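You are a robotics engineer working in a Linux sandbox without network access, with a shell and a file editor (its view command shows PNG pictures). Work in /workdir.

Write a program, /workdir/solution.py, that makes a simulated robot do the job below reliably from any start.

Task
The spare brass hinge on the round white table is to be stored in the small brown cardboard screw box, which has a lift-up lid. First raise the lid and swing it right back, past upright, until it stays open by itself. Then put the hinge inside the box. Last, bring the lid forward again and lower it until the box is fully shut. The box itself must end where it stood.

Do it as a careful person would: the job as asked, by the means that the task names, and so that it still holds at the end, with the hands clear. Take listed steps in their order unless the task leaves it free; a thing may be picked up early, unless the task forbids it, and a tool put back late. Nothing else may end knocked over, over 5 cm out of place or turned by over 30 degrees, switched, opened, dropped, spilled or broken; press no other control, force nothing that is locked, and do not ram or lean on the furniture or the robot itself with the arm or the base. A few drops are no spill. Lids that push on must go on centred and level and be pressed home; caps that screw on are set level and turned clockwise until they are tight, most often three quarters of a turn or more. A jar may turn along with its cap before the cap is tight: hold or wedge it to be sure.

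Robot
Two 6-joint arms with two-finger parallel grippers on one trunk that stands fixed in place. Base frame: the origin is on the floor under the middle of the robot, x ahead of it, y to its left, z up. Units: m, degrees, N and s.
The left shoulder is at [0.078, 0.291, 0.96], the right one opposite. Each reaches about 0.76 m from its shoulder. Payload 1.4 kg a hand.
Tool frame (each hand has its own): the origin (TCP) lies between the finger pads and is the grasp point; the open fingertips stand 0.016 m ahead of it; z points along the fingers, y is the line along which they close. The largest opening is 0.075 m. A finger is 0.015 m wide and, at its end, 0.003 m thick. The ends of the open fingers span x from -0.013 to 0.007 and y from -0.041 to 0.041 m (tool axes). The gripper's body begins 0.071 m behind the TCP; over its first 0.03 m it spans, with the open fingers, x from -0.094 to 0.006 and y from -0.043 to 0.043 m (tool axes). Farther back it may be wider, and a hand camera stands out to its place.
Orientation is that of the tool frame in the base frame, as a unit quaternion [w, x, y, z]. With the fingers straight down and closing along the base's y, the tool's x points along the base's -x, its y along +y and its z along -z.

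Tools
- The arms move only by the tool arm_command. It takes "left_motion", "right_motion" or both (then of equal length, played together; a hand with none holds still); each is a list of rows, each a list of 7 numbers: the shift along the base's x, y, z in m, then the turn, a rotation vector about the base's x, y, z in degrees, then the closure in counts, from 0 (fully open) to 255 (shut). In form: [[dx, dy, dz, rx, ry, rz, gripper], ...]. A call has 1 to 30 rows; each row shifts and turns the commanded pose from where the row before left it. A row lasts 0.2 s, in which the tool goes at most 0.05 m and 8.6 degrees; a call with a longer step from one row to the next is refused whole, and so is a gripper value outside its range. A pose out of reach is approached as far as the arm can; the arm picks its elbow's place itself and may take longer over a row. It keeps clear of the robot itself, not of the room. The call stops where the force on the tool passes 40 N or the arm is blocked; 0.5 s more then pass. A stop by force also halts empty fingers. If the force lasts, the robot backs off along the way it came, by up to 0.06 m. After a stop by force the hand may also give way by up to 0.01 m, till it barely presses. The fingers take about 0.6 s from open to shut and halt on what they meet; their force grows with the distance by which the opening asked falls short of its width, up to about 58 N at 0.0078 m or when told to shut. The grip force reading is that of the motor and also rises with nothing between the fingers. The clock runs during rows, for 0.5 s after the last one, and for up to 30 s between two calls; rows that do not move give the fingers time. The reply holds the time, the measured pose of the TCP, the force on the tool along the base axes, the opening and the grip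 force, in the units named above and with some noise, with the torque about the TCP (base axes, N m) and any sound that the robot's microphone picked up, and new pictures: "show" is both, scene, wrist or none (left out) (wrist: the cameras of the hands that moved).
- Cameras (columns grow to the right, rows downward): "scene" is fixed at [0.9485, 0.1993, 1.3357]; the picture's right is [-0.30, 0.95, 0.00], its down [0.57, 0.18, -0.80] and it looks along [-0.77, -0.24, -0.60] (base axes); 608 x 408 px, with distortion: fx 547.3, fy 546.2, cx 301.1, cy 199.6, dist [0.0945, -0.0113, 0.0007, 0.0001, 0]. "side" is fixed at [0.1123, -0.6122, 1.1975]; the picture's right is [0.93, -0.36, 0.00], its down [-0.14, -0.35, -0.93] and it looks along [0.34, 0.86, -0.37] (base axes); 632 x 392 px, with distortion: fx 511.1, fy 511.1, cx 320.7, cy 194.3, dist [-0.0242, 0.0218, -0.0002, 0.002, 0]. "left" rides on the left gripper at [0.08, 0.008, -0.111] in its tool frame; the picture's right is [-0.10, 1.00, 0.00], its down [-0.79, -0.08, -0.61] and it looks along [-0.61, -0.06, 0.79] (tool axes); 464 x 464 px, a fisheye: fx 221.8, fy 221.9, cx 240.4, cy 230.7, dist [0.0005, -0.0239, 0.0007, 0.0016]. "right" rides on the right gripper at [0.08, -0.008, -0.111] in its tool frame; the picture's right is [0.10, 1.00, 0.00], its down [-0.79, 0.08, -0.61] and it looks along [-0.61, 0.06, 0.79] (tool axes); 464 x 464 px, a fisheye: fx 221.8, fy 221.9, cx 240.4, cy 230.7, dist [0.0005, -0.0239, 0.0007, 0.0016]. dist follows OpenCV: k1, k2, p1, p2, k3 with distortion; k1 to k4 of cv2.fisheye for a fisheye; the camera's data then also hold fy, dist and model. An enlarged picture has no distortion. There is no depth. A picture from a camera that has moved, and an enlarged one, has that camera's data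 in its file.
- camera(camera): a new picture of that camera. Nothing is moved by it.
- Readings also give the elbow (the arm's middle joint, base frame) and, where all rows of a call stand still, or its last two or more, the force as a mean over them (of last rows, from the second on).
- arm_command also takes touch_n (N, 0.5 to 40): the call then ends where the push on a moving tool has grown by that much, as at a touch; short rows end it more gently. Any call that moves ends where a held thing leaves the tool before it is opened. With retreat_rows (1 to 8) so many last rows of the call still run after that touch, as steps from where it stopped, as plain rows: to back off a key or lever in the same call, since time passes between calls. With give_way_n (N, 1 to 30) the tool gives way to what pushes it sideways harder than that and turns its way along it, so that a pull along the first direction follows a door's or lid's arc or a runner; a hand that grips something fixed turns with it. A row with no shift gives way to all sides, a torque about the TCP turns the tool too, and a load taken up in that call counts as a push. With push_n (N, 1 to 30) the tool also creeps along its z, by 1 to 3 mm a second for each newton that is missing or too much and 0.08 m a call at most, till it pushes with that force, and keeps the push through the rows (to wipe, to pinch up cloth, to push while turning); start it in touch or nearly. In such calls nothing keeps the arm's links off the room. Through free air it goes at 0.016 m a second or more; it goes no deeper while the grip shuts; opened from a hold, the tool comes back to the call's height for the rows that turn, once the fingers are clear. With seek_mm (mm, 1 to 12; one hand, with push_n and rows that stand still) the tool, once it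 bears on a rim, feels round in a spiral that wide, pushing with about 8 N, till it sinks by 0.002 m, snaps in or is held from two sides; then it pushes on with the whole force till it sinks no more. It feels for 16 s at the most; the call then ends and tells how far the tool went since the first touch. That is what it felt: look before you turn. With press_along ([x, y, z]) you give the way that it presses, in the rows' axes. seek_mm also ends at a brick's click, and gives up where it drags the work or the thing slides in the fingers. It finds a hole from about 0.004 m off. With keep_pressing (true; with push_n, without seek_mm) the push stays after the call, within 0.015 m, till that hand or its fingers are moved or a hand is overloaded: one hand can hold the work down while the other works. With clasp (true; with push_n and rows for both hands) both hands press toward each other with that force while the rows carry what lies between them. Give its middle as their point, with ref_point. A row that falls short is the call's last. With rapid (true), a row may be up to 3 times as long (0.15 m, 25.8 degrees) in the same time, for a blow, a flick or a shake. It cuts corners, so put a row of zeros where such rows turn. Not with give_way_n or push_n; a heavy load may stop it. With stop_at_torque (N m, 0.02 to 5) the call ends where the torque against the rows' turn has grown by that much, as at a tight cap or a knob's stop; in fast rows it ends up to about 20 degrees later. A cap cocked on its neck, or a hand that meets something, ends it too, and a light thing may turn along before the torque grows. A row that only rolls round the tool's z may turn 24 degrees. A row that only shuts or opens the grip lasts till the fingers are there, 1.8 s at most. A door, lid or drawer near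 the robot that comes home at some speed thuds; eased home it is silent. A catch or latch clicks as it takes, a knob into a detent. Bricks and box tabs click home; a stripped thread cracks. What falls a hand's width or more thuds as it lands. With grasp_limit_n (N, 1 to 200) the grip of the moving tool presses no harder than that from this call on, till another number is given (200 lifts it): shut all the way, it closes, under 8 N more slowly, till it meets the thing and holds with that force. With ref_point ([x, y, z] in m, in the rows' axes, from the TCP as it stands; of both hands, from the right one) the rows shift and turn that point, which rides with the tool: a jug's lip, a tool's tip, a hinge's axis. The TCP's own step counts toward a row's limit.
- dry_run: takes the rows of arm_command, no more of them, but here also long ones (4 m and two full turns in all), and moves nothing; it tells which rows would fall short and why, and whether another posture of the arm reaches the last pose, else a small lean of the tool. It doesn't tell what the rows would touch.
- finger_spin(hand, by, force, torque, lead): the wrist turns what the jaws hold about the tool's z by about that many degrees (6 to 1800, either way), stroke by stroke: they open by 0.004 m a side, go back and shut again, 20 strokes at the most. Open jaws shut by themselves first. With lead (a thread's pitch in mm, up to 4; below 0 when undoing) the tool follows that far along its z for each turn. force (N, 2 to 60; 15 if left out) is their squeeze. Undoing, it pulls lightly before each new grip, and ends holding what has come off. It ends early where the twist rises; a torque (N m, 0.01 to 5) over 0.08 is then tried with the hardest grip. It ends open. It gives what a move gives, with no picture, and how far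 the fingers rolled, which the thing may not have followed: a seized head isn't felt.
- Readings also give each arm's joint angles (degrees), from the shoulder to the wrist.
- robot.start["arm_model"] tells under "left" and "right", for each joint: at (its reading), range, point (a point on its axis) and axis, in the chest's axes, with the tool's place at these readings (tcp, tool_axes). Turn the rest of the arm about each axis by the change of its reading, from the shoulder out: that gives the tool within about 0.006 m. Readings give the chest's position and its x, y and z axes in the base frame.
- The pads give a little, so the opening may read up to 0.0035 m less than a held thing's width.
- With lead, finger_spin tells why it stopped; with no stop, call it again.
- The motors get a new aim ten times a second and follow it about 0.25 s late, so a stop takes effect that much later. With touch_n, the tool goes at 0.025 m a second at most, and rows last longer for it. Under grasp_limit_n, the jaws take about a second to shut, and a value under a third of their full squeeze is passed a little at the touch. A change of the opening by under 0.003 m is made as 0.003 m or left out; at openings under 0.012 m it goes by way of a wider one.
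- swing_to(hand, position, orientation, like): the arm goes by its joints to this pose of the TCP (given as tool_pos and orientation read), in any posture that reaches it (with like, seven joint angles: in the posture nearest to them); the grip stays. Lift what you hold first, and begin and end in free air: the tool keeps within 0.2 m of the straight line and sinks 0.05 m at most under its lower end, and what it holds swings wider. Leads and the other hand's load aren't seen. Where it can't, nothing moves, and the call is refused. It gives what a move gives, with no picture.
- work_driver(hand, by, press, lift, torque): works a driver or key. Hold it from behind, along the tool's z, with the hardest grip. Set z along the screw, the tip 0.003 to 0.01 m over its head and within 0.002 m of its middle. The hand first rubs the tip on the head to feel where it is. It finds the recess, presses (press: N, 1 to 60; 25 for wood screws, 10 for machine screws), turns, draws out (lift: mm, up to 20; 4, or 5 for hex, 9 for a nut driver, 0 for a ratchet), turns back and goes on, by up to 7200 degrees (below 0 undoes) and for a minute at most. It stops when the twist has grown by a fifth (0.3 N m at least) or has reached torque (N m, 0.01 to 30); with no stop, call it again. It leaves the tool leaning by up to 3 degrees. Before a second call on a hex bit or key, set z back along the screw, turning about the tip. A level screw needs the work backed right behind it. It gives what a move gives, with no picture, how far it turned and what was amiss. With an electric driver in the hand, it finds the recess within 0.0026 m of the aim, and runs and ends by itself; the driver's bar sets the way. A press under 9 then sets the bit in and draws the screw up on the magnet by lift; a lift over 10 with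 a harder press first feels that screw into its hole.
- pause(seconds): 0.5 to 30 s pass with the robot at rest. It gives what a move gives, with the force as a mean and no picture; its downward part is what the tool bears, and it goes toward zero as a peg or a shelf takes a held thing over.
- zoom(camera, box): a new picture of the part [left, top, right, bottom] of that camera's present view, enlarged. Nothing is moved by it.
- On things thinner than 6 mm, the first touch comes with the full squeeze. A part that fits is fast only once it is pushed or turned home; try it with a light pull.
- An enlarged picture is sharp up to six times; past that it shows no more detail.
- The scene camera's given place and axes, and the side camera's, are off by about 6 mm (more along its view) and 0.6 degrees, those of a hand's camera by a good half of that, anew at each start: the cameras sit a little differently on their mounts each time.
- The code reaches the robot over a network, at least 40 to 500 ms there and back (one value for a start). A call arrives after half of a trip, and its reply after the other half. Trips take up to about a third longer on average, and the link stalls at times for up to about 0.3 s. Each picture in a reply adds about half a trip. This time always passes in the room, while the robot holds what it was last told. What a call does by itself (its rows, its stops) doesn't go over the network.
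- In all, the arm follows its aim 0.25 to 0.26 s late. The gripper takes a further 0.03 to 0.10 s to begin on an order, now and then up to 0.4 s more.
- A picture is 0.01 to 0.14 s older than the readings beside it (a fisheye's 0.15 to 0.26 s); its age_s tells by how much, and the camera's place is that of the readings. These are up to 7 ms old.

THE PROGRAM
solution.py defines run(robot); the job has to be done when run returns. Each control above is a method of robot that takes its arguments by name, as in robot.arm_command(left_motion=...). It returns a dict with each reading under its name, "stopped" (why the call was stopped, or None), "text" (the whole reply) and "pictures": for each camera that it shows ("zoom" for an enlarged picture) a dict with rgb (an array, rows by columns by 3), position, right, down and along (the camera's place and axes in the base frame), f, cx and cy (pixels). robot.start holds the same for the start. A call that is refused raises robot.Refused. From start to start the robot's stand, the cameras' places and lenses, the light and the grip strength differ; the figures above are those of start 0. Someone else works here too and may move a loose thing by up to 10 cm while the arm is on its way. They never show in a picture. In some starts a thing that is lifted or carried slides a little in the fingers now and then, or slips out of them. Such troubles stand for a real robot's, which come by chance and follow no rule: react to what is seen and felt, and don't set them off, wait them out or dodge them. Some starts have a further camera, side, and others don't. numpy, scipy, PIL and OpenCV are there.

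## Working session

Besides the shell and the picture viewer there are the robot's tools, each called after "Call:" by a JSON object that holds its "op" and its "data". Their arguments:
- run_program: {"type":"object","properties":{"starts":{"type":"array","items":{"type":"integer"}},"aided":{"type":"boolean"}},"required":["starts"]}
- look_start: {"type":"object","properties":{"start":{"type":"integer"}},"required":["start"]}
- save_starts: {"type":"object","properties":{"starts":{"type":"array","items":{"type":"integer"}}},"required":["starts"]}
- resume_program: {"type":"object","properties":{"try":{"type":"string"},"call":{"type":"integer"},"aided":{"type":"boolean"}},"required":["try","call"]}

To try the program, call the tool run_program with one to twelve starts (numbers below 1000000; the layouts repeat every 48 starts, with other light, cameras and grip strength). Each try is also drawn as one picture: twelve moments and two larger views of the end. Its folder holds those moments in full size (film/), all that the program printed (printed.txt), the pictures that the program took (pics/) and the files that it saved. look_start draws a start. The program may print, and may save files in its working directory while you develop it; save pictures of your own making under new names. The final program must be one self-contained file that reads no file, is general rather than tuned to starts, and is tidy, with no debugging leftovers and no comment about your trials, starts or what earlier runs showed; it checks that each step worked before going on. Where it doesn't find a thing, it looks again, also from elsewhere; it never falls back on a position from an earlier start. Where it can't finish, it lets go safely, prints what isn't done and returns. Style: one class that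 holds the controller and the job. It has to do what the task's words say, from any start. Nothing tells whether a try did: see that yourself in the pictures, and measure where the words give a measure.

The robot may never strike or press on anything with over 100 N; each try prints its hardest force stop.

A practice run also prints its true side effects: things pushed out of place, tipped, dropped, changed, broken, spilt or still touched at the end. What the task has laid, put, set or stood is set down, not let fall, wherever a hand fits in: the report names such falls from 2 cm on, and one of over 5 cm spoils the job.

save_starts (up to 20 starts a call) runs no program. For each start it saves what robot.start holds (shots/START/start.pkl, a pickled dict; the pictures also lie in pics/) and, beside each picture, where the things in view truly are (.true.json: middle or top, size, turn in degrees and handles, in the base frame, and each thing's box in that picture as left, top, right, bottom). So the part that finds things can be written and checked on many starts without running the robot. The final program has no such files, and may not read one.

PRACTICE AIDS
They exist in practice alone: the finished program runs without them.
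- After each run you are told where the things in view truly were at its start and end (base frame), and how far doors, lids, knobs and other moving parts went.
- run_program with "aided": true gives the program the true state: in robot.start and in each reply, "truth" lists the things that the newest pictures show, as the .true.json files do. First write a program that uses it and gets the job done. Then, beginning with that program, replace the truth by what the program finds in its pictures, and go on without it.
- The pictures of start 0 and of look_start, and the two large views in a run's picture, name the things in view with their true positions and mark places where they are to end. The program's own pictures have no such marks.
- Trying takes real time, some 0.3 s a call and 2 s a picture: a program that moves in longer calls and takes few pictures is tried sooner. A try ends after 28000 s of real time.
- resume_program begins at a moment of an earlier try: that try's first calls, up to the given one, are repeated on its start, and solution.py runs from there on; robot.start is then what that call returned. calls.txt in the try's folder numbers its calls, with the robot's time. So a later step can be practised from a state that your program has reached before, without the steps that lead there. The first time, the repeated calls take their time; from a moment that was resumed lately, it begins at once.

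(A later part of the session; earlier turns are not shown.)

```bash
cd /workdir; wc -l dev/sol.py; sed -n 1,330p dev/sol.py
```

```text
1032 dev/sol.py
"""Open the screw box, lay the brass hinge in it and shut it again.

Box and hinge are located by fitting their outlines to enlarged pictures. A fixed camera gives
the first estimate; a hand's own camera, calibrated on its fingertips, corrects that arm's
readings before every contact. Poses are 4 x 4 matrices, lengths metres, angles degrees.
"""
import itertools
from contextlib import suppress
from types import SimpleNamespace

import cv2
import numpy as np
from numpy.linalg import inv, norm
from scipy.ndimage import gaussian_filter1d, map_coordinates
from scipy.spatial.transform import Rotation

SIDES = {'left': 1, 'right': -1}
UP = np.array([0.0, 0.0, 1.0])
ATTEMPTS = 15

# Arm and gripper; points are in the tool frame.
DOWN = np.diag([-1.0, 1.0, -1.0])
JOINTS = [0, 1, 3, 4, 5, 6]
JOINT_LAG = np.array([0.2, 0.7, 0.45, 0.35, 0.3, 0.25])  # friction keeps joints this far behind
STRAIGHT_ELBOW = 32  # a straighter arm is hard to steer
OVERREACH = 6  # how far a corrected pose may pass a joint's planning limit
FREE_LAG, HELD_UP = 0.005, 0.025  # how far short of its goal a free hand ends, and one that has met something
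WORK_DEPTHS = np.array([0.4, 0.1])  # how far under the chest a table can be worked on
TABLE_DOUBT = np.array([-0.04, 0.04])  # how far cameras may disagree on the table's height
FULL_GAP, PUSH_GAP, PICK_GAP, RELEASE_GAP, DRAG_GAP = 0.075, 0.04, 0.028, 0.013, 0.004
TIP_AHEAD = 0.016
TIP_HALF_WIDTH = 0.0075
TIP_CORNER = np.array([0.0065, 0.039, 0.0155])  # outermost point of an open finger, as pictured
HAND_BULK = [(x, side * y, z) for side in (1, -1) for x, y, z in (
    *np.linspace((0.007, 0.018, 0.016), (0.006, 0.043, -0.071), 4),  # a finger's straight edge
    *np.linspace((-0.013, 0.02, 0), (-0.094, 0.043, -0.071), 12),  # its sloping back
    (0.09, 0.02, -0.095), (0.05, 0.02, -0.02))]  # the camera and its line of sight
CLEAR_SHARE = 0.55  # of an outline has to be seen to tell what a thing is
WIDEST_ZOOM = 1.05  # radians off a fisheye's axis, beyond which a picture is not enlarged

# Box frame: origin in the middle of its base, x toward the flap, y along the lid's fold.
BOX_HALF_WIDTH, BOX_HALF_LENGTH, BOX_HEIGHT = 0.035, 0.0582, 0.05
LID_PIVOT = np.array([-0.035, 0.0, 0.0514])
LID_LENGTH, CARD = 0.0647, 0.0012
FLAP_LENGTH, FLAP_HALF_WIDTH, FLAP_CORNER = 0.0236, 0.0533, 0.009
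LID_ANGLES = (0, 15, 35, 60, 90, 120, 145)  # guesses at a lid that has been moved
LID_AJAR = 5  # a lid that measures less lies on the rim
LID_BACK = 142  # the finger carries the lid this far
LID_OPEN, LID_SHUT = 138, 2  # what the lid has to measure afterwards
LEANS = ((70, 68), (70, 62), (68, 55), (62, 50), (55, 42), (50, 36))  # of the hand, before and behind the box
SCREWS_TOP = 0.012
ENTRY_ROLL = 15  # tilt of the hinge as it passes the rim
BRASS_SHARE = 0.25  # of the floor is covered once the hinge is in
BOX_DRIFT = 0.009  # a box that is farther off is pushed back
BOX_ASTRAY = 0.02  # a box that stays farther off is reported

# Hinge frame: origin in the middle of its underside, x along the knuckle.
HINGE_HALF_LENGTH, HINGE_HALF_WIDTH, LEAF, KNUCKLE_RADIUS = 0.038, 0.0305, 0.002, 0.0035


def turn(x=0.0, y=0.0, z=0.0):
    return cv2.Rodrigues(np.radians([x, y, z]))[0]


def turn_vector(rotation):
    return Rotation.from_matrix(rotation[:3, :3]).as_rotvec(degrees=True)


def turn_between(a, b):
    return Rotation.align_vectors([b / norm(b)], [a / norm(a)])[0].as_matrix()


def frame(place=(0, 0, 0), rotation=np.eye(3)):
    pose = np.eye(4)
    pose[:3, :3], pose[:3, 3] = rotation, place
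    return pose


def shift(x=0.0, y=0.0, z=0.0):
    return frame((x, y, z))


def apply(pose, points):
    return np.asarray(points) @ pose[:3, :3].T + pose[:3, 3]


def levelled(pose, pivot=None):
    """A pose turned upright about a point, or else about its own origin."""
    pivot = pose[:3, 3] if pivot is None else pivot
    return frame(pivot, turn_between(pose[:3, 2], UP)) @ frame(-pivot) @ pose


def step_between(a, b):
    """Shift and turn vector that lead from one pose to another."""
    return np.r_[b[:3, 3] - a[:3, 3], turn_vector(b @ inv(a))]


def apart(a, b):
    """Distance and angle between two poses."""
    return norm(step_between(a, b).reshape(2, 3), axis=1)


def prism(polygon, low, high):
    return np.array([[x, y, z] for z in (low, high) for x, y in polygon])


def mirrored(half):
    return [(x, side * y) for x, y in half for side in (1, -1)]


def box_shape(lid):
    """Body, lid and flap as convex solids; the flap stands out in line with the lid."""
    body = prism(mirrored([(-BOX_HALF_WIDTH, BOX_HALF_LENGTH), (BOX_HALF_WIDTH, BOX_HALF_LENGTH)]),
                 0, BOX_HEIGHT)
    top = prism(mirrored([(0, BOX_HALF_LENGTH), (LID_LENGTH, BOX_HALF_LENGTH)]), -CARD / 2, CARD / 2)
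    corner = [(FLAP_LENGTH + FLAP_CORNER * (np.cos(a) - 1), FLAP_HALF_WIDTH + FLAP_CORNER * (np.sin(a) - 1))
              for a in np.radians([0, 30, 60, 90])]
    tab = prism(mirrored([(0, FLAP_HALF_WIDTH)] + corner), -CARD / 2, CARD / 2)
    lid_pose = frame(LID_PIVOT, turn(y=-lid))
    return [body, apply(lid_pose, top), apply(lid_pose @ shift(x=LID_LENGTH), tab)]


def hinge_shape():
    """Leaves and knuckle as convex solids."""
    leaves = prism(mirrored([(-HINGE_HALF_LENGTH, HINGE_HALF_WIDTH), (HINGE_HALF_LENGTH, HINGE_HALF_WIDTH)]),
                   0, LEAF)
    ring = [(KNUCKLE_RADIUS * np.cos(a), KNUCKLE_RADIUS * (1 + np.sin(a))) for a in np.radians(range(0, 360, 45))]
    return [leaves, prism(ring, -HINGE_HALF_LENGTH, HINGE_HALF_LENGTH)[:, [2, 0, 1]]]


def camera_pose(picture):
    return frame(picture['position'], np.array([picture['right'], picture['down'], picture['along']]).T)


def project(picture, points):
    """Pixels of points given in the camera's frame."""
    x = points[:, :2] / np.maximum(points[:, 2:], 1e-3)
    r = norm(x, axis=1, keepdims=True) + 1e-9
    if picture.get('model') == 'fisheye':
        a = np.arctan(r)
        x = x * a / r * np.polyval([*picture['dist'][::-1], 1], a * a)
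    elif picture.get('model') == 'radial':
        x = x * np.polyval([picture['dist'][1], picture['dist'][0], 1], np.minimum(r * r, 1))
    return x * [picture['f'], picture.get('fy', picture['f'])] + [picture['cx'], picture['cy']]


def sight_line(picture, pixel):
    """Unit direction of a pixel of an enlarged picture, in the camera's frame."""
    line = np.array([pixel[0] - picture['cx'], pixel[1] - picture['cy'], picture['f']])
    return line / norm(line)


def analyse(picture, pose):
    """A picture taken from a pose, balanced on the white table, with brownness, brightness and glare."""
    image = cv2.GaussianBlur(picture['rgb'].astype(np.float32), (0, 0), 0.7)
    bright = image.mean(2)
    brown = (image[..., 0] - image[..., 2]) / (bright + 8)
    table = bright >= np.percentile(bright, 70)
    table &= abs(brown - np.percentile(brown[table], 25)) < 0.05
    image /= np.maximum(np.median(image[table], 0), 1)
    bright = image.mean(2)
    brown = (image[..., 0] - image[..., 2]) / (bright + 0.05)
    glare = np.clip((bright - 1.04) / 0.1, 0, 1) * (picture['rgb'].max(2) > 235)
    patches = cv2.connectedComponents(np.pad(glare > 0.3, 1, constant_values=True).astype(np.uint8))[1]
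    glare[patches[1:-1, 1:-1] == patches[0, 0]] = 0  # what runs out of the picture is well lit table
    return SimpleNamespace(picture=picture, pose=pose, image=image, bright=bright, brown=brown,
                           mask=(brown > 0.3) & (bright > 0.12), glare=glare)


def pixels(view, pose, points):
    return project(view.picture, apply(inv(view.pose) @ pose, points))


def blacked_out(view, pose, solids):
    """The view without what lies at or behind these solids."""
    rgb = view.picture['rgb'].copy()
    for solid in solids:
        hull = cv2.convexHull(pixels(view, pose, solid).astype(np.int32))
        cv2.polylines(cv2.fillConvexPoly(rgb, hull, (0, 0, 0)), [hull], True, (0, 0, 0), 7)
    return analyse({**view.picture, 'rgb': rgb}, view.pose)


def blobs(view, gap):
    """Hulls of the brown patches that lie on the table, the best surrounded first."""
    patch = np.ones((gap, gap), np.uint8)
    mask = cv2.morphologyEx(view.mask.astype(np.uint8), cv2.MORPH_CLOSE, patch)
    table = (abs(view.brown) < 0.18) & (view.bright > 0.45)
    found = []
    for contour in cv2.findContours(mask, cv2.RETR_LIST, cv2.CHAIN_APPROX_SIMPLE)[0]:
        hull = cv2.convexHull(contour)
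        if cv2.contourArea(contour, oriented=True) < -6 * gap ** 2:
            near = cv2.dilate(cv2.fillConvexPoly(np.zeros_like(mask), hull, 1), patch)
            share = table[cv2.dilate(near, patch) > near]
            if share.size and share.mean() > 0.45:
                found.append((share.mean(), hull))
    return [hull for _, hull in sorted(found, key=lambda item: -item[0])]


def blob_poses(view, hull, solids):
    """Upright poses, one for each heading, in which the solids have the blob's place and size."""
    def measure(polygon):
        m = cv2.moments(polygon)
        return sight_line(view.picture, (m['m10'] / m['m00'], m['m01'] / m['m00'])), np.sqrt(m['m00'])

    line, size = measure(hull)
    corners = np.concatenate(solids)
    for heading in range(0, 360, 15):
        place = line * 0.5
        for _ in range(3):
            pose = frame(apply(view.pose, place), turn(z=heading))
            own_line, own_size = measure(cv2.convexHull(pixels(view, pose, corners).astype(np.float32)))
            place = turn_between(own_line, line) @ place * own_size / size
        yield frame(apply(view.pose, place), turn(z=heading))


def align(view, pose, solids, reach):
    """Slide the silhouette by up to reach pixels onto the brown area; gives score and pose."""
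    evidence = np.select([view.mask | (view.glare > 0.5), view.bright < 0.25], [1, 0], -1).astype(np.float32)[::2, ::2]
    shape = np.zeros(evidence.shape, np.uint8)
    for solid in solids:
        cv2.fillConvexPoly(shape, cv2.convexHull(np.round(pixels(view, pose, solid) / 2).astype(np.int32)), 1)
    template = 1.5 * shape - 0.5 * cv2.dilate(shape, np.ones((15, 15), np.uint8))
    scores = cv2.matchTemplate(np.pad(evidence, reach // 2), template.astype(np.float32), cv2.TM_CCORR)
    row, column = np.unravel_index(scores.argmax(), scores.shape)
    middle = apply(inv(view.pose) @ pose, np.concatenate(solids).mean(0))
    offset = np.array([2 * column - reach, 2 * row - reach, 0]) * middle[2] / view.picture['f']
    return scores.max(), view.pose @ frame(rotation=turn_between(middle, middle + offset)) @ inv(view.pose) @ pose


def outline(solids):
    """Samples on the joint outline of projected solids: weights of their corners, outward normals."""
    hulls, first = [], 0
    for corners in solids:
        order = cv2.convexHull(corners.astype(np.float32), returnPoints=False).ravel()
        starts = corners[order]
        sides = np.roll(starts, -1, 0) - starts
        normals = sides[:, ::-1] * [1, -1] / (norm(sides, axis=1, keepdims=True) + 1e-9)
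        normals *= np.sign(((starts - starts.mean(0)) * normals).sum())
        hulls.append((order + first, starts, sides, normals))
        first += len(corners)
    unit, weights, outward = np.eye(first), [], []
    for hull in hulls:
        for i, j, start, side, normal in zip(hull[0], np.roll(hull[0], -1), *hull[1:]):
            count = int(min(norm(side), 1500) / 5)
            along = (np.arange(count)[:, None] + 0.5) / max(count, 1)
            for other in hulls:
                if other is not hull:
                    beyond = (start + along * side + 0.2 * normal) @ other[3].T - (other[1] * other[3]).sum(1)
                    along = along[beyond.max(1) > 0]
            weights.extend((1 - along) * unit[i] + along * unit[j])
            outward.extend([normal] * len(along))
    return np.reshape(weights, (-1, first)), np.reshape(outward, (-1, 2))


def find_edges(view, points, normals, reach):
    """Distance along each normal to a step from brown to table, and whether there is one."""
    steps = np.arange(-reach - 5, reach + 5.01, 0.5)
    lines = (points[:, None] + steps[None, :, None] * normals[:, None]).T[::-1].transpose(0, 2, 1)
    brown, glare, *colour = (map_coordinates(layer, lines, order=1, mode='nearest')
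                             for layer in (view.brown, view.glare, *view.image.transpose(2, 0, 1)))
    colour = np.stack(colour, -1)
    brown = np.clip((brown - 0.15) / 0.25, glare, 1)
    drop = gaussian_filter1d(brown[:, :-12] - brown[:, 12:], 1.5, axis=1)
    drop = (drop * (1 - 0.3 * (steps[6:-6] / (reach + 2)) ** 2))[:, 4:-4]
    rows, best = np.arange(len(points)), drop.argmax(1) + 10
    profile = colour[rows[:, None], best[:, None] + np.arange(-7, 8)]
    profile = profile - profile[:, -1:]
    inside = (profile * profile[:, :1]).sum(2) / ((profile[:, :1] ** 2).sum(2) + 1e-9)
    distance = steps[best - 7] + (np.clip(inside, 0, 1).sum(1) - 0.5) / 2
    edge = points + distance[:, None] * normals
    framed = (edge > 4).all(1) & (edge < np.array(view.brown.shape[::-1]) - 5).all(1)
    return distance, framed & (drop.max(1) > 0.5) & (colour[rows, best + 9].mean(1) > 0.33)


def fit_outline(view, shape, pose, angles, spread, swivel):
    """Fit a pose, and the shape's own angles, to the edges; spread is how far each may stray.

    The fit sets out from the pose turned by swivel: a wall seen edge-on can trap it on the wrong side.
    """
    middle = np.concatenate(shape(*angles)).mean(0)

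    def varied(x):
        rotation = turn(*x[:3])
        return pose @ frame(middle - rotation @ middle + x[3:6] / 1000, rotation), np.add(angles, x[6:])

    def solids(x):
        moved, own = varied(x)
        return [pixels(view, moved, solid) for solid in shape(*own)]

    x, firmness = swivel * np.eye(len(spread))[2], np.diag(1.0 / np.square(spread))
    for reach in (30, 20, 12, 6, 4, 4):
        weights, normals = outline(solids(x))
        if len(weights) < 20:
            return None
        points = weights @ np.concatenate(solids(x))
        distance, seen = find_edges(view, points, normals, reach)
        slopes = np.stack([((weights @ np.concatenate(solids(x + 0.01 * unit)) - points) * normals).sum(1) / 0.01
                           for unit in np.eye(len(x))], 1)
        change, scale = np.zeros(len(x)), reach / 5
        for _ in range(8):
            trust = seen / (scale ** 2 + (distance - slopes @ change) ** 2) / 2
            change = np.linalg.solve(slopes.T @ (trust[:, None] * slopes) + firmness,
                                     slopes.T @ (trust * distance) - firmness @ x)
        x += change
    pose, angles = varied(x)
    tolerance = max(1.2, 0.0005 * view.picture['f'] / norm(pose[:3, 3] - view.pose[:3, 3]))
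    agreeing = seen & (abs(distance - slopes @ change) < tolerance)
    return SimpleNamespace(pose=pose, angles=angles, count=agreeing.sum(), share=agreeing.mean(),
                           purity=agreeing.sum() / max(seen.sum(), 1))


def best_fit(view, shape, guesses, spread, reach):
    """Fit the most promising of several (pose, angles) guesses."""
    if shape is box_shape:  # only brass shines
        view = SimpleNamespace(**{**vars(view), 'glare': np.zeros_like(view.glare)})
    ranked = sorted(((*align(view, pose, shape(*angles), reach), angles) for pose, angles in guesses),
                    key=lambda guess: -guess[0])
    fits = [fit_outline(view, shape, pose, angles, spread, swivel)
            for (_, pose, angles), swivels in zip(ranked, ((0, -6, 6), (0,), (0,), (0,))) for swivel in swivels]
    return max(filter(None, fits), key=lambda fit: fit.count * fit.purity, default=None)


def fingertip_pixels(picture, expected):
    """The outermost pixel of either dark finger, or None unless both stand clear and bright-backed."""
    bright = cv2.GaussianBlur(picture['rgb'].max(2).astype(np.float32), (0, 0), 0.8)
    across = (expected[1] - expected[0]) / (2000 * TIP_CORNER[1])
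    upward = np.array([across[1], -across[0]])
    columns, rows = np.arange(-16, 16, 0.1), np.arange(18, -24, -0.1)
    tips = []
    for centre in expected:
```

```bash
cd /workdir; sed -n 330,700p dev/sol.py
```

```text
    for centre in expected:
        grid = (centre + columns[None, :, None] * across + rows[:, None, None] * upward).astype(np.float32)
        patch = cv2.remap(bright, grid, None, cv2.INTER_LINEAR, borderMode=cv2.BORDER_REPLICATE)
        dark, light = np.percentile(patch[-40:], 10), np.percentile(patch[:150], 60)
        labels = cv2.connectedComponents((patch < (dark + light) / 2).astype(np.uint8))[1]
        finger = labels == np.bincount(labels[-1], minlength=2)[1:].argmax() + 1
        top = np.argmax(finger.sum(1) >= 5)
        if light < 1.5 * dark or not 0 < top < len(rows) - 12 or not 28 <= finger[top + 12].sum() <= 48:
            return None
        tips.append(centre + columns[finger[top + 12]].mean() * across + rows[top] * upward)
    return tips


class HingeJob:
    """Controller of both arms and their cameras, and the job itself."""

    def __init__(self, robot):
        self.robot = robot
        self.state = robot.start
        self.lenses = robot.start['pictures']
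        self.fixed_cameras = [name for name in self.lenses if name not in SIDES]
        self.arms = {hand: self.describe_arm(hand) for hand in SIDES}
        self.box = self.home = self.witness = self.hinge = self.transfer = None
        self.lid, self.lid_known = 0.0, True
        self.setbacks = []
        self.misses = {box_shape: 0, hinge_shape: 0}  # close looks in a row that did not find the thing

    # ---- Kinematics, in the frame of the arms' readings

    def describe_arm(self, hand):
        """An arm's model, its commanded pose and gap, and the corrections found by looking."""
        model = self.state['arm_model'][hand]
        chest = frame(self.state['chest position'], np.transpose(self.state['chest axes']))
        axes = np.array(model['axis'])[JOINTS] @ chest[:3, :3].T
        limits = np.array(model['range'], float)[JOINTS]
        limits[2, 0] = STRAIGHT_ELBOW
        tool = chest @ frame(model['tcp'], np.transpose(model['tool_axes']))
        return SimpleNamespace(
            rest=np.array(model['at'])[JOINTS], limits=limits, axes=axes / norm(axes, axis=1, keepdims=True),
            points=apply(chest, model['point'])[JOINTS], tool=frame(tool[:3, 3], turn(*turn_vector(tool))),
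            aim=self.reading(hand), gap=FULL_GAP, offset=np.zeros(3), twist=np.eye(3), calibrated=False,
            mount=inv(self.reading(hand)) @ camera_pose(self.lenses[hand]), mount_error=np.zeros(3))

    def reading(self, hand):
        rotation = Rotation.from_quat(np.roll(self.state[f'{hand}_orientation'], -1))
        return frame(self.state[f'{hand}_tool_pos'], rotation.as_matrix())

    def forward(self, hand, angles):
        """Tool pose at these joint angles, and its Jacobian."""
        arm = self.arms[hand]
        link, axes, points = np.eye(4), [], []
        for axis, point, angle in zip(arm.axes, arm.points, angles - arm.rest):
            axes.append(link[:3, :3] @ axis)
            points.append(apply(link, point))
            rotation = turn(*axis * angle)
            link = link @ frame(point - rotation @ point, rotation)
        pose = link @ arm.tool
        return pose, np.hstack([np.cross(axes, pose[:3, 3] - points), 0.3 * np.array(axes)]).T

    def solve(self, hand, pose, seed=None):
        """Joint angles for a pose, and how far they keep from their limits (negative: out of reach)."""
        angles = np.array(self.state[f'{hand}_joint angles'])[JOINTS] if seed is None else seed
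        for _ in range(40):
            reached, jacobian = self.forward(hand, angles)
            error = np.r_[pose[:3, 3] - reached[:3, 3], 0.3 * np.radians(turn_vector(pose @ inv(reached)))]
            if norm(error) < 2e-5:
                break
            change = np.degrees(np.linalg.solve(jacobian.T @ jacobian + 1e-4 * np.eye(6), jacobian.T @ error))
            angles = (angles + change * min(1, 20 / abs(change).max()) + 180) % 360 - 180
        low, high = self.arms[hand].limits.T
        return angles, min(*(angles - low), *(high - angles)) if norm(error) < 1e-3 else -90

    def heading(self, hand, place):
        """The turn about the upright with which an arm faces a place."""
        x, y, _ = place - self.arms[hand].points[1]
        return turn(z=np.degrees(np.arctan2(y, x)))

    def margin(self, hand, *poses):
        """The least room that any joint has left in these true poses."""
        return min(self.solve(hand, self.as_read(hand, pose), self.arms[hand].rest)[1] for pose in poses)

    # ---- Motion; poses are true ones, that is, corrected by the hand's last look

    def tool(self, hand):
        return self.as_true(hand, self.reading(hand))

    def as_true(self, hand, pose):
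        arm = self.arms[hand]
        return frame(pose[:3, 3] + arm.offset, arm.twist @ pose[:3, :3])

    def as_read(self, hand, pose):
        arm = self.arms[hand]
        return frame(pose[:3, 3] - arm.offset, arm.twist.T @ pose[:3, :3])

    def send(self, hand, aims, rest=1):
        """Command the arm through these aims; a stop on the way raises RuntimeError."""
        arm = self.arms[hand]
        closure = round(255 * (1 - arm.gap / FULL_GAP))
        rows = []
        for aim in aims:
            row = step_between(arm.aim, aim)
            count = 1 + int(max(norm(row[:3]) / 0.045, norm(row[3:]) / 8))
            rows += [[*(row / count).tolist(), closure]] * count
            arm.aim = aim
        rows += [[0, 0, 0, 0, 0, 0, closure]] * rest
        for first in range(0, len(rows), 30):
            self.state = self.robot.arm_command(**{f'{hand}_motion': rows[first:first + 30]})
            if self.state['stopped'] or any('out of reach' in key for key in self.state):
                arm.aim = self.reading(hand)
                raise RuntimeError(f"the {hand} arm stopped: {self.state['stopped'] or 'out of reach'}")

    def route(self, hand, poses, step):
        """Aims along straight lines through the poses, which lead each joint by its friction."""
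        here = self.reading(hand)
        angles = self.solve(hand, here)[0]
        lead = self.solve(hand, self.arms[hand].aim, angles)[0] - angles
        aims = []
        for pose in poses:
            goal, first = self.as_read(hand, pose), angles
            last, room = self.solve(hand, goal, first)
            if room < -OVERREACH:
                raise RuntimeError(f'a pose is beyond the reach of the {hand} arm')
            count = 1 + int(max(apart(goal, here)[0] / step, abs(last - first).max() / 6))
            for part in np.arange(1, count + 1) / count:
                seed = first + part * (last - first)
                between = frame((here + part * (goal - here))[:3, 3], self.forward(hand, seed)[0][:3, :3])
                change = self.solve(hand, between, seed)[0] - angles
                lead = np.clip(lead + 2 * change, -JOINT_LAG, JOINT_LAG)
                angles = angles + change
                aims.append(self.forward(hand, angles + lead)[0])
            here = goal
        return aims

    def follow(self, hand, poses, step=0.025):
        self.send(hand, self.route(hand, poses, step))
        if apart(self.tool(hand), poses[-1])[0] > HELD_UP:
            raise RuntimeError(f'the {hand} arm was held up on its way')

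    def choose(self, plans):
        """The best rated plan whose poses keep the arm off the robot's body, if possible with room to spare.

        Where the same setback keeps coming, the runners-up get their turn.
        """
        ranked = sorted((plan for plan in plans if plan.room > 0), key=lambda plan: -plan.rating)
        first = self.setbacks[:-1].count(self.setbacks[-1]) % 3 if self.setbacks else 0
        for spare, plan in itertools.product((0.02, 0), ranked[first:10] + ranked[:first]):
            with suppress(RuntimeError, self.robot.Refused):
                aims = self.route(plan.hand, [shift(x=-spare) @ pose for pose in plan.poses], 0.05)
                aims = [self.arms[plan.hand].aim, *aims[::-1][::1 + len(aims) // 30][::-1]]
                rows = [[*step_between(a, b).tolist(), 0] for a, b in zip(aims, aims[1:])]
                if 'fall short' not in ' '.join(self.robot.dry_run(**{f'{plan.hand}_motion': rows})):
                    return plan
        return None

    def settle(self, hand, pose, step=0.01):
        """Go to a pose, and correct what the readings show to be left."""
        aim = pose
        for _ in range(4):
            self.follow(hand, [aim], step)
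            error = (pose - self.tool(hand))[:3, 3]
            if norm(error) < 0.003:
                return
            aim = frame(0.6 * error) @ aim

    def lower(self, hand, pose):
        """Sink to a pose in short steps, steering by shoulder and wrist; False if something bears the tool.

        The elbow is left alone: nearly straight, it follows small corrections only by jerks.
        """
        steering, heights = [0, 1, 3], []
        patience = round(12 * norm((pose[:3, 3] - self.arms[hand].points[1])[:2]))  # steps that friction may hold
        for _ in range(50):
            error = (pose - self.tool(hand))[:3, 3]
            if error[2] > -0.0015:
                return True
            sinking = norm(error[:2]) < 0.0025
            if sinking:
                heights.append(-error[2])
                if len(heights) > patience and heights[-1 - patience] - heights[-1] < 0.002:
                    break
            step = np.r_[np.clip(0.7 * error[:2], -0.003, 0.003), -0.003 if sinking else -0.0007]
            angles = self.solve(hand, self.arms[hand].aim)[0]
            angles[steering] += np.degrees(np.linalg.solve(self.forward(hand, angles)[1][:3, steering], step))
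            self.send(hand, [self.forward(hand, angles)[0]])
        return False

    def grip(self, hand, gap):
        self.arms[hand].gap = gap
        self.send(hand, [], rest=6)

    def holding(self, hand):
        return self.arms[hand].gap == 0 and self.state[f'{hand}_finger_gap'] > 0.002

    def raised(self, hand, pose, lift):
        """A pose lifted by this much, or by as much of it as the arm can reach."""
        while lift > 0 and self.margin(hand, shift(z=lift) @ pose) < 0:
            lift -= 0.01
        return shift(z=max(lift, 0)) @ pose

    def rise(self, hand, height=0.16):
        """Lift the hand straight up to this height over the table."""
        lift = self.box[2, 3] + height - self.tool(hand)[2, 3] if self.box is not None else 0
        if lift > 0.015:
            self.follow(hand, [self.raised(hand, self.tool(hand), lift)], 0.015)

    def withdraw(self, hand):
        """Draw a hand that is down at the work back along its fingers, and up."""
        if self.box is not None and self.tool(hand)[2, 3] < self.box[2, 3] + 0.14:
            self.follow(hand, [self.tool(hand) @ shift(z=-0.055)], 0.008)
            self.rise(hand)

    def by_shoulder(self, hand, ahead, outward, up):
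        return self.as_true(hand, frame(self.arms[hand].points[1] + [ahead, SIDES[hand] * outward, up], DOWN))

    def park(self, hand):
        """Take the hand up and to its own side, clear of the work and of the cameras' view.

        Here in free air it shows whether a stop has put the commanded pose out of step with the arm.
        """
        arm, pose = self.arms[hand], self.by_shoulder(hand, 0.2, 0.06, 0.04)
        if apart(self.tool(hand), pose)[0] > 0.04:
            with suppress(RuntimeError):
                self.rise(hand)
            self.send(hand, self.route(hand, [pose], 0.025))
            error = step_between(self.as_read(hand, pose), self.reading(hand))
            if norm(error[:3]) > FREE_LAG:
                arm.aim = frame(arm.aim[:3, 3] + error[:3], turn(*error[3:]) @ arm.aim[:3, :3])

    # ---- Seeing

    def eye(self, camera):
        """True pose of a camera."""
        if camera not in SIDES:
            return camera_pose(self.lenses[camera])
        arm = self.arms[camera]
        return self.tool(camera) @ frame(arm.mount_error) @ arm.mount

    def view_of(self, camera, picture):
        pose = camera_pose(picture)
        if camera in SIDES:
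            pose = self.tool(camera) @ frame(self.arms[camera].mount_error) @ inv(self.reading(camera)) @ pose
        return analyse(picture, pose)

    def enlarge(self, camera, spots, border):
        """An enlarged view round these pixels, or None if they lie outside the camera's picture."""
        lens = self.lenses[camera]
        low, high = spots.min(0), spots.max(0)
        room = min((high - low).max() * (0.5 + border), 0.63 * lens['f'])
        low, high = (np.clip((low + high) / 2 + way * room, 0, lens['rgb'].shape[1::-1]) for way in (-1, 1))
        centre = np.array([lens['cx'], lens['cy']])
        extent = np.maximum(centre - low, high - centre)
        extent *= min(1, WIDEST_ZOOM * lens['f'] / norm(extent))
        low, high = (np.clip(corner, centre - extent, centre + extent).astype(int) for corner in (low, high))
        if (high - low).min() < max(room, 12):
            return None
        reply = self.robot.zoom(camera=camera, box=[*low.tolist(), *high.tolist()])
        return self.view_of(camera, reply['pictures']['zoom'])

    def come_to_rest(self):
        self.state = self.robot.pause(seconds=0.5)

    def aim_at(self, camera, pose, points, border):
        return self.enlarge(camera, project(self.lenses[camera], apply(inv(self.eye(camera)) @ pose, points)), border)

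    def calibrate(self, hand):
        """Measure where the hand's camera really sits, from the fingertips seen against the table beside the box."""
        arm = self.arms[hand]
        if arm.calibrated:
            return
        arm.gap = FULL_GAP
        tips = np.array([TIP_CORNER * [1, -1, 1], TIP_CORNER])
        spot = apply(self.box, (0, SIDES[hand] * 0.19, 0))
        heading = self.heading(hand, spot)
        for back, aside in itertools.product((0.05, 0.09, 0.01, 0.13), (0, 0.04, -0.04)):
            pose = frame(spot + heading @ [-back, aside * SIDES[hand], 0.15], heading @ DOWN)
            if self.margin(hand, pose) < 5:
                continue
            with suppress(RuntimeError):
                self.follow(hand, [pose])
            self.come_to_rest()
            view = self.aim_at(hand, self.tool(hand), tips, 0.22)
            found = fingertip_pixels(view.picture, pixels(view, self.tool(hand), tips))
            if found is None:
                continue
            eye = inv(self.tool(hand)) @ view.pose
            lines = [eye[:3, :3] @ sight_line(view.picture, pixel) for pixel in found]
            across = [np.eye(3) - np.outer(line, line) for line in lines]
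            misses = np.concatenate([plane @ (tip - eye[:3, 3]) for plane, tip in zip(across, tips)])
            error = np.linalg.lstsq(np.vstack(across), misses, rcond=None)[0]
            if norm(np.vstack(across) @ error - misses) < 0.0007 and norm(error) < 0.022:
                arm.mount_error, arm.calibrated = error, True
                return
        raise RuntimeError(f'the {hand} camera did not show its fingertips clearly')

    def correct(self, hand, seen, true):
        """Correct an arm's readings so that a thing seen at one pose lies at its true one."""
        arm, tool = self.arms[hand], true @ inv(seen) @ self.tool(hand)
        arm.offset = tool[:3, 3] - self.reading(hand)[:3, 3]
        arm.twist = tool[:3, :3] @ self.reading(hand)[:3, :3].T

    def survey(self, camera, shape, choices):
        """Fit a shape to each brown patch that a camera sees; choices are guesses at the shape's own angles.

        A known box is left out of the picture, and is the reference for what a hand's camera sees.
        """
        self.come_to_rest()
        box = self.box is not None and self.track(
            camera, box_shape, self.box, [(self.lid,)], (4, 45 if camera in SIDES else 20))
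        hidden = (box.pose, box_shape(*box.angles)) if box else (None, [])
        whole = self.view_of(camera, self.robot.camera(camera=camera)['pictures'][camera])
        lean = 4 if camera in SIDES else 0.7
        spread = [lean, lean, 15, 30, 30, 30] + [10] * len(choices[0])
        for patch in blobs(blacked_out(whole, *hidden), 5)[:6]:
            view = self.enlarge(camera, patch[:, 0], 0.3)
            view = view and blacked_out(view, *hidden)
            for hull in sorted(blobs(view, 15), key=cv2.contourArea)[-1:] if view else ():
                guesses = [(pose, angles) for angles in choices for pose in blob_poses(view, hull, shape(*angles))]
                fit = best_fit(view, shape, guesses, spread, 20)
                if fit and fit.share > CLEAR_SHARE and fit.purity > 0.7 and fit.pose[2, 2] > 0.98:
                    if camera in SIDES:
                        fit.pose = self.box @ inv(box.pose) @ fit.pose if box else levelled(fit.pose, view.pose[:3, 3])
                    yield fit

    def search(self, shape, choices, heights):
        """Look from place to place for a thing that stands between two heights; gives the camera and the fit.

        A doubtful fit is taken only if the next cameras do no better. Where close looks keep missing
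        the thing, the first cameras are passed over.
        """
        found = []
        passed = max(self.misses[shape] - 2, 0) % 6
        for number, camera in enumerate(itertools.islice(self.viewpoints(), passed, None)):
            found += [(camera, fit) for fit in self.survey(camera, shape, choices)
                      if heights[0] < fit.pose[2, 3] < heights[1]]
            found.sort(key=lambda item: -item[1].share * item[1].purity)
            if found and found[0][1].purity > 0.9 - 0.04 * number:
                break
        for hand in SIDES:
            self.park(hand)
        return found[0] if found else (None, None)

    def track(self, camera, shape, pose, choices=((),), stray=(4, 20), hidden=None):
        """Look for a thing near a pose, which may be off by about stray (degrees, millimetres), more after a miss."""
        self.come_to_rest()
        stray = (4, 45) if self.misses[shape] else stray
        corners = np.concatenate([solid for angles in choices for solid in shape(*angles)])
        view = self.aim_at(camera, pose, corners, 0.1 + stray[1] / 100)
        if view is None:
            return None
        if hidden:
            view = blacked_out(view, *hidden)
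        reach = 2 * int(stray[1] / 1000 * view.picture['f'] / norm(pose[:3, 3] - view.pose[:3, 3]) + 1)
        spread = [stray[0]] * 3 + [stray[1]] * 3 + [20] * len(choices[0])
        fit = best_fit(view, shape, [(pose, angles) for angles in choices], spread, reach)
        return fit if fit and fit.share > 0.35 and fit.purity > 0.65 else None

    def viewpoints(self):
        """The cameras to search with: the fixed ones, the parked hands', and then the hands' from elsewhere."""
        yield from self.fixed_cameras
        for hand in SIDES:
            self.park(hand)
            yield hand
        for hand in SIDES:
            for ahead, outward in ((0.25, -0.12), (0.33, -0.2), (0.35, 0.0)):
                with suppress(RuntimeError):
                    self.follow(hand, [self.by_shoulder(hand, ahead, outward, -0.05)])
                yield hand
            self.park(hand)

    def find_box(self):
        """Follow the box by the fixed camera that found it; search afresh where close looks keep missing it."""
```

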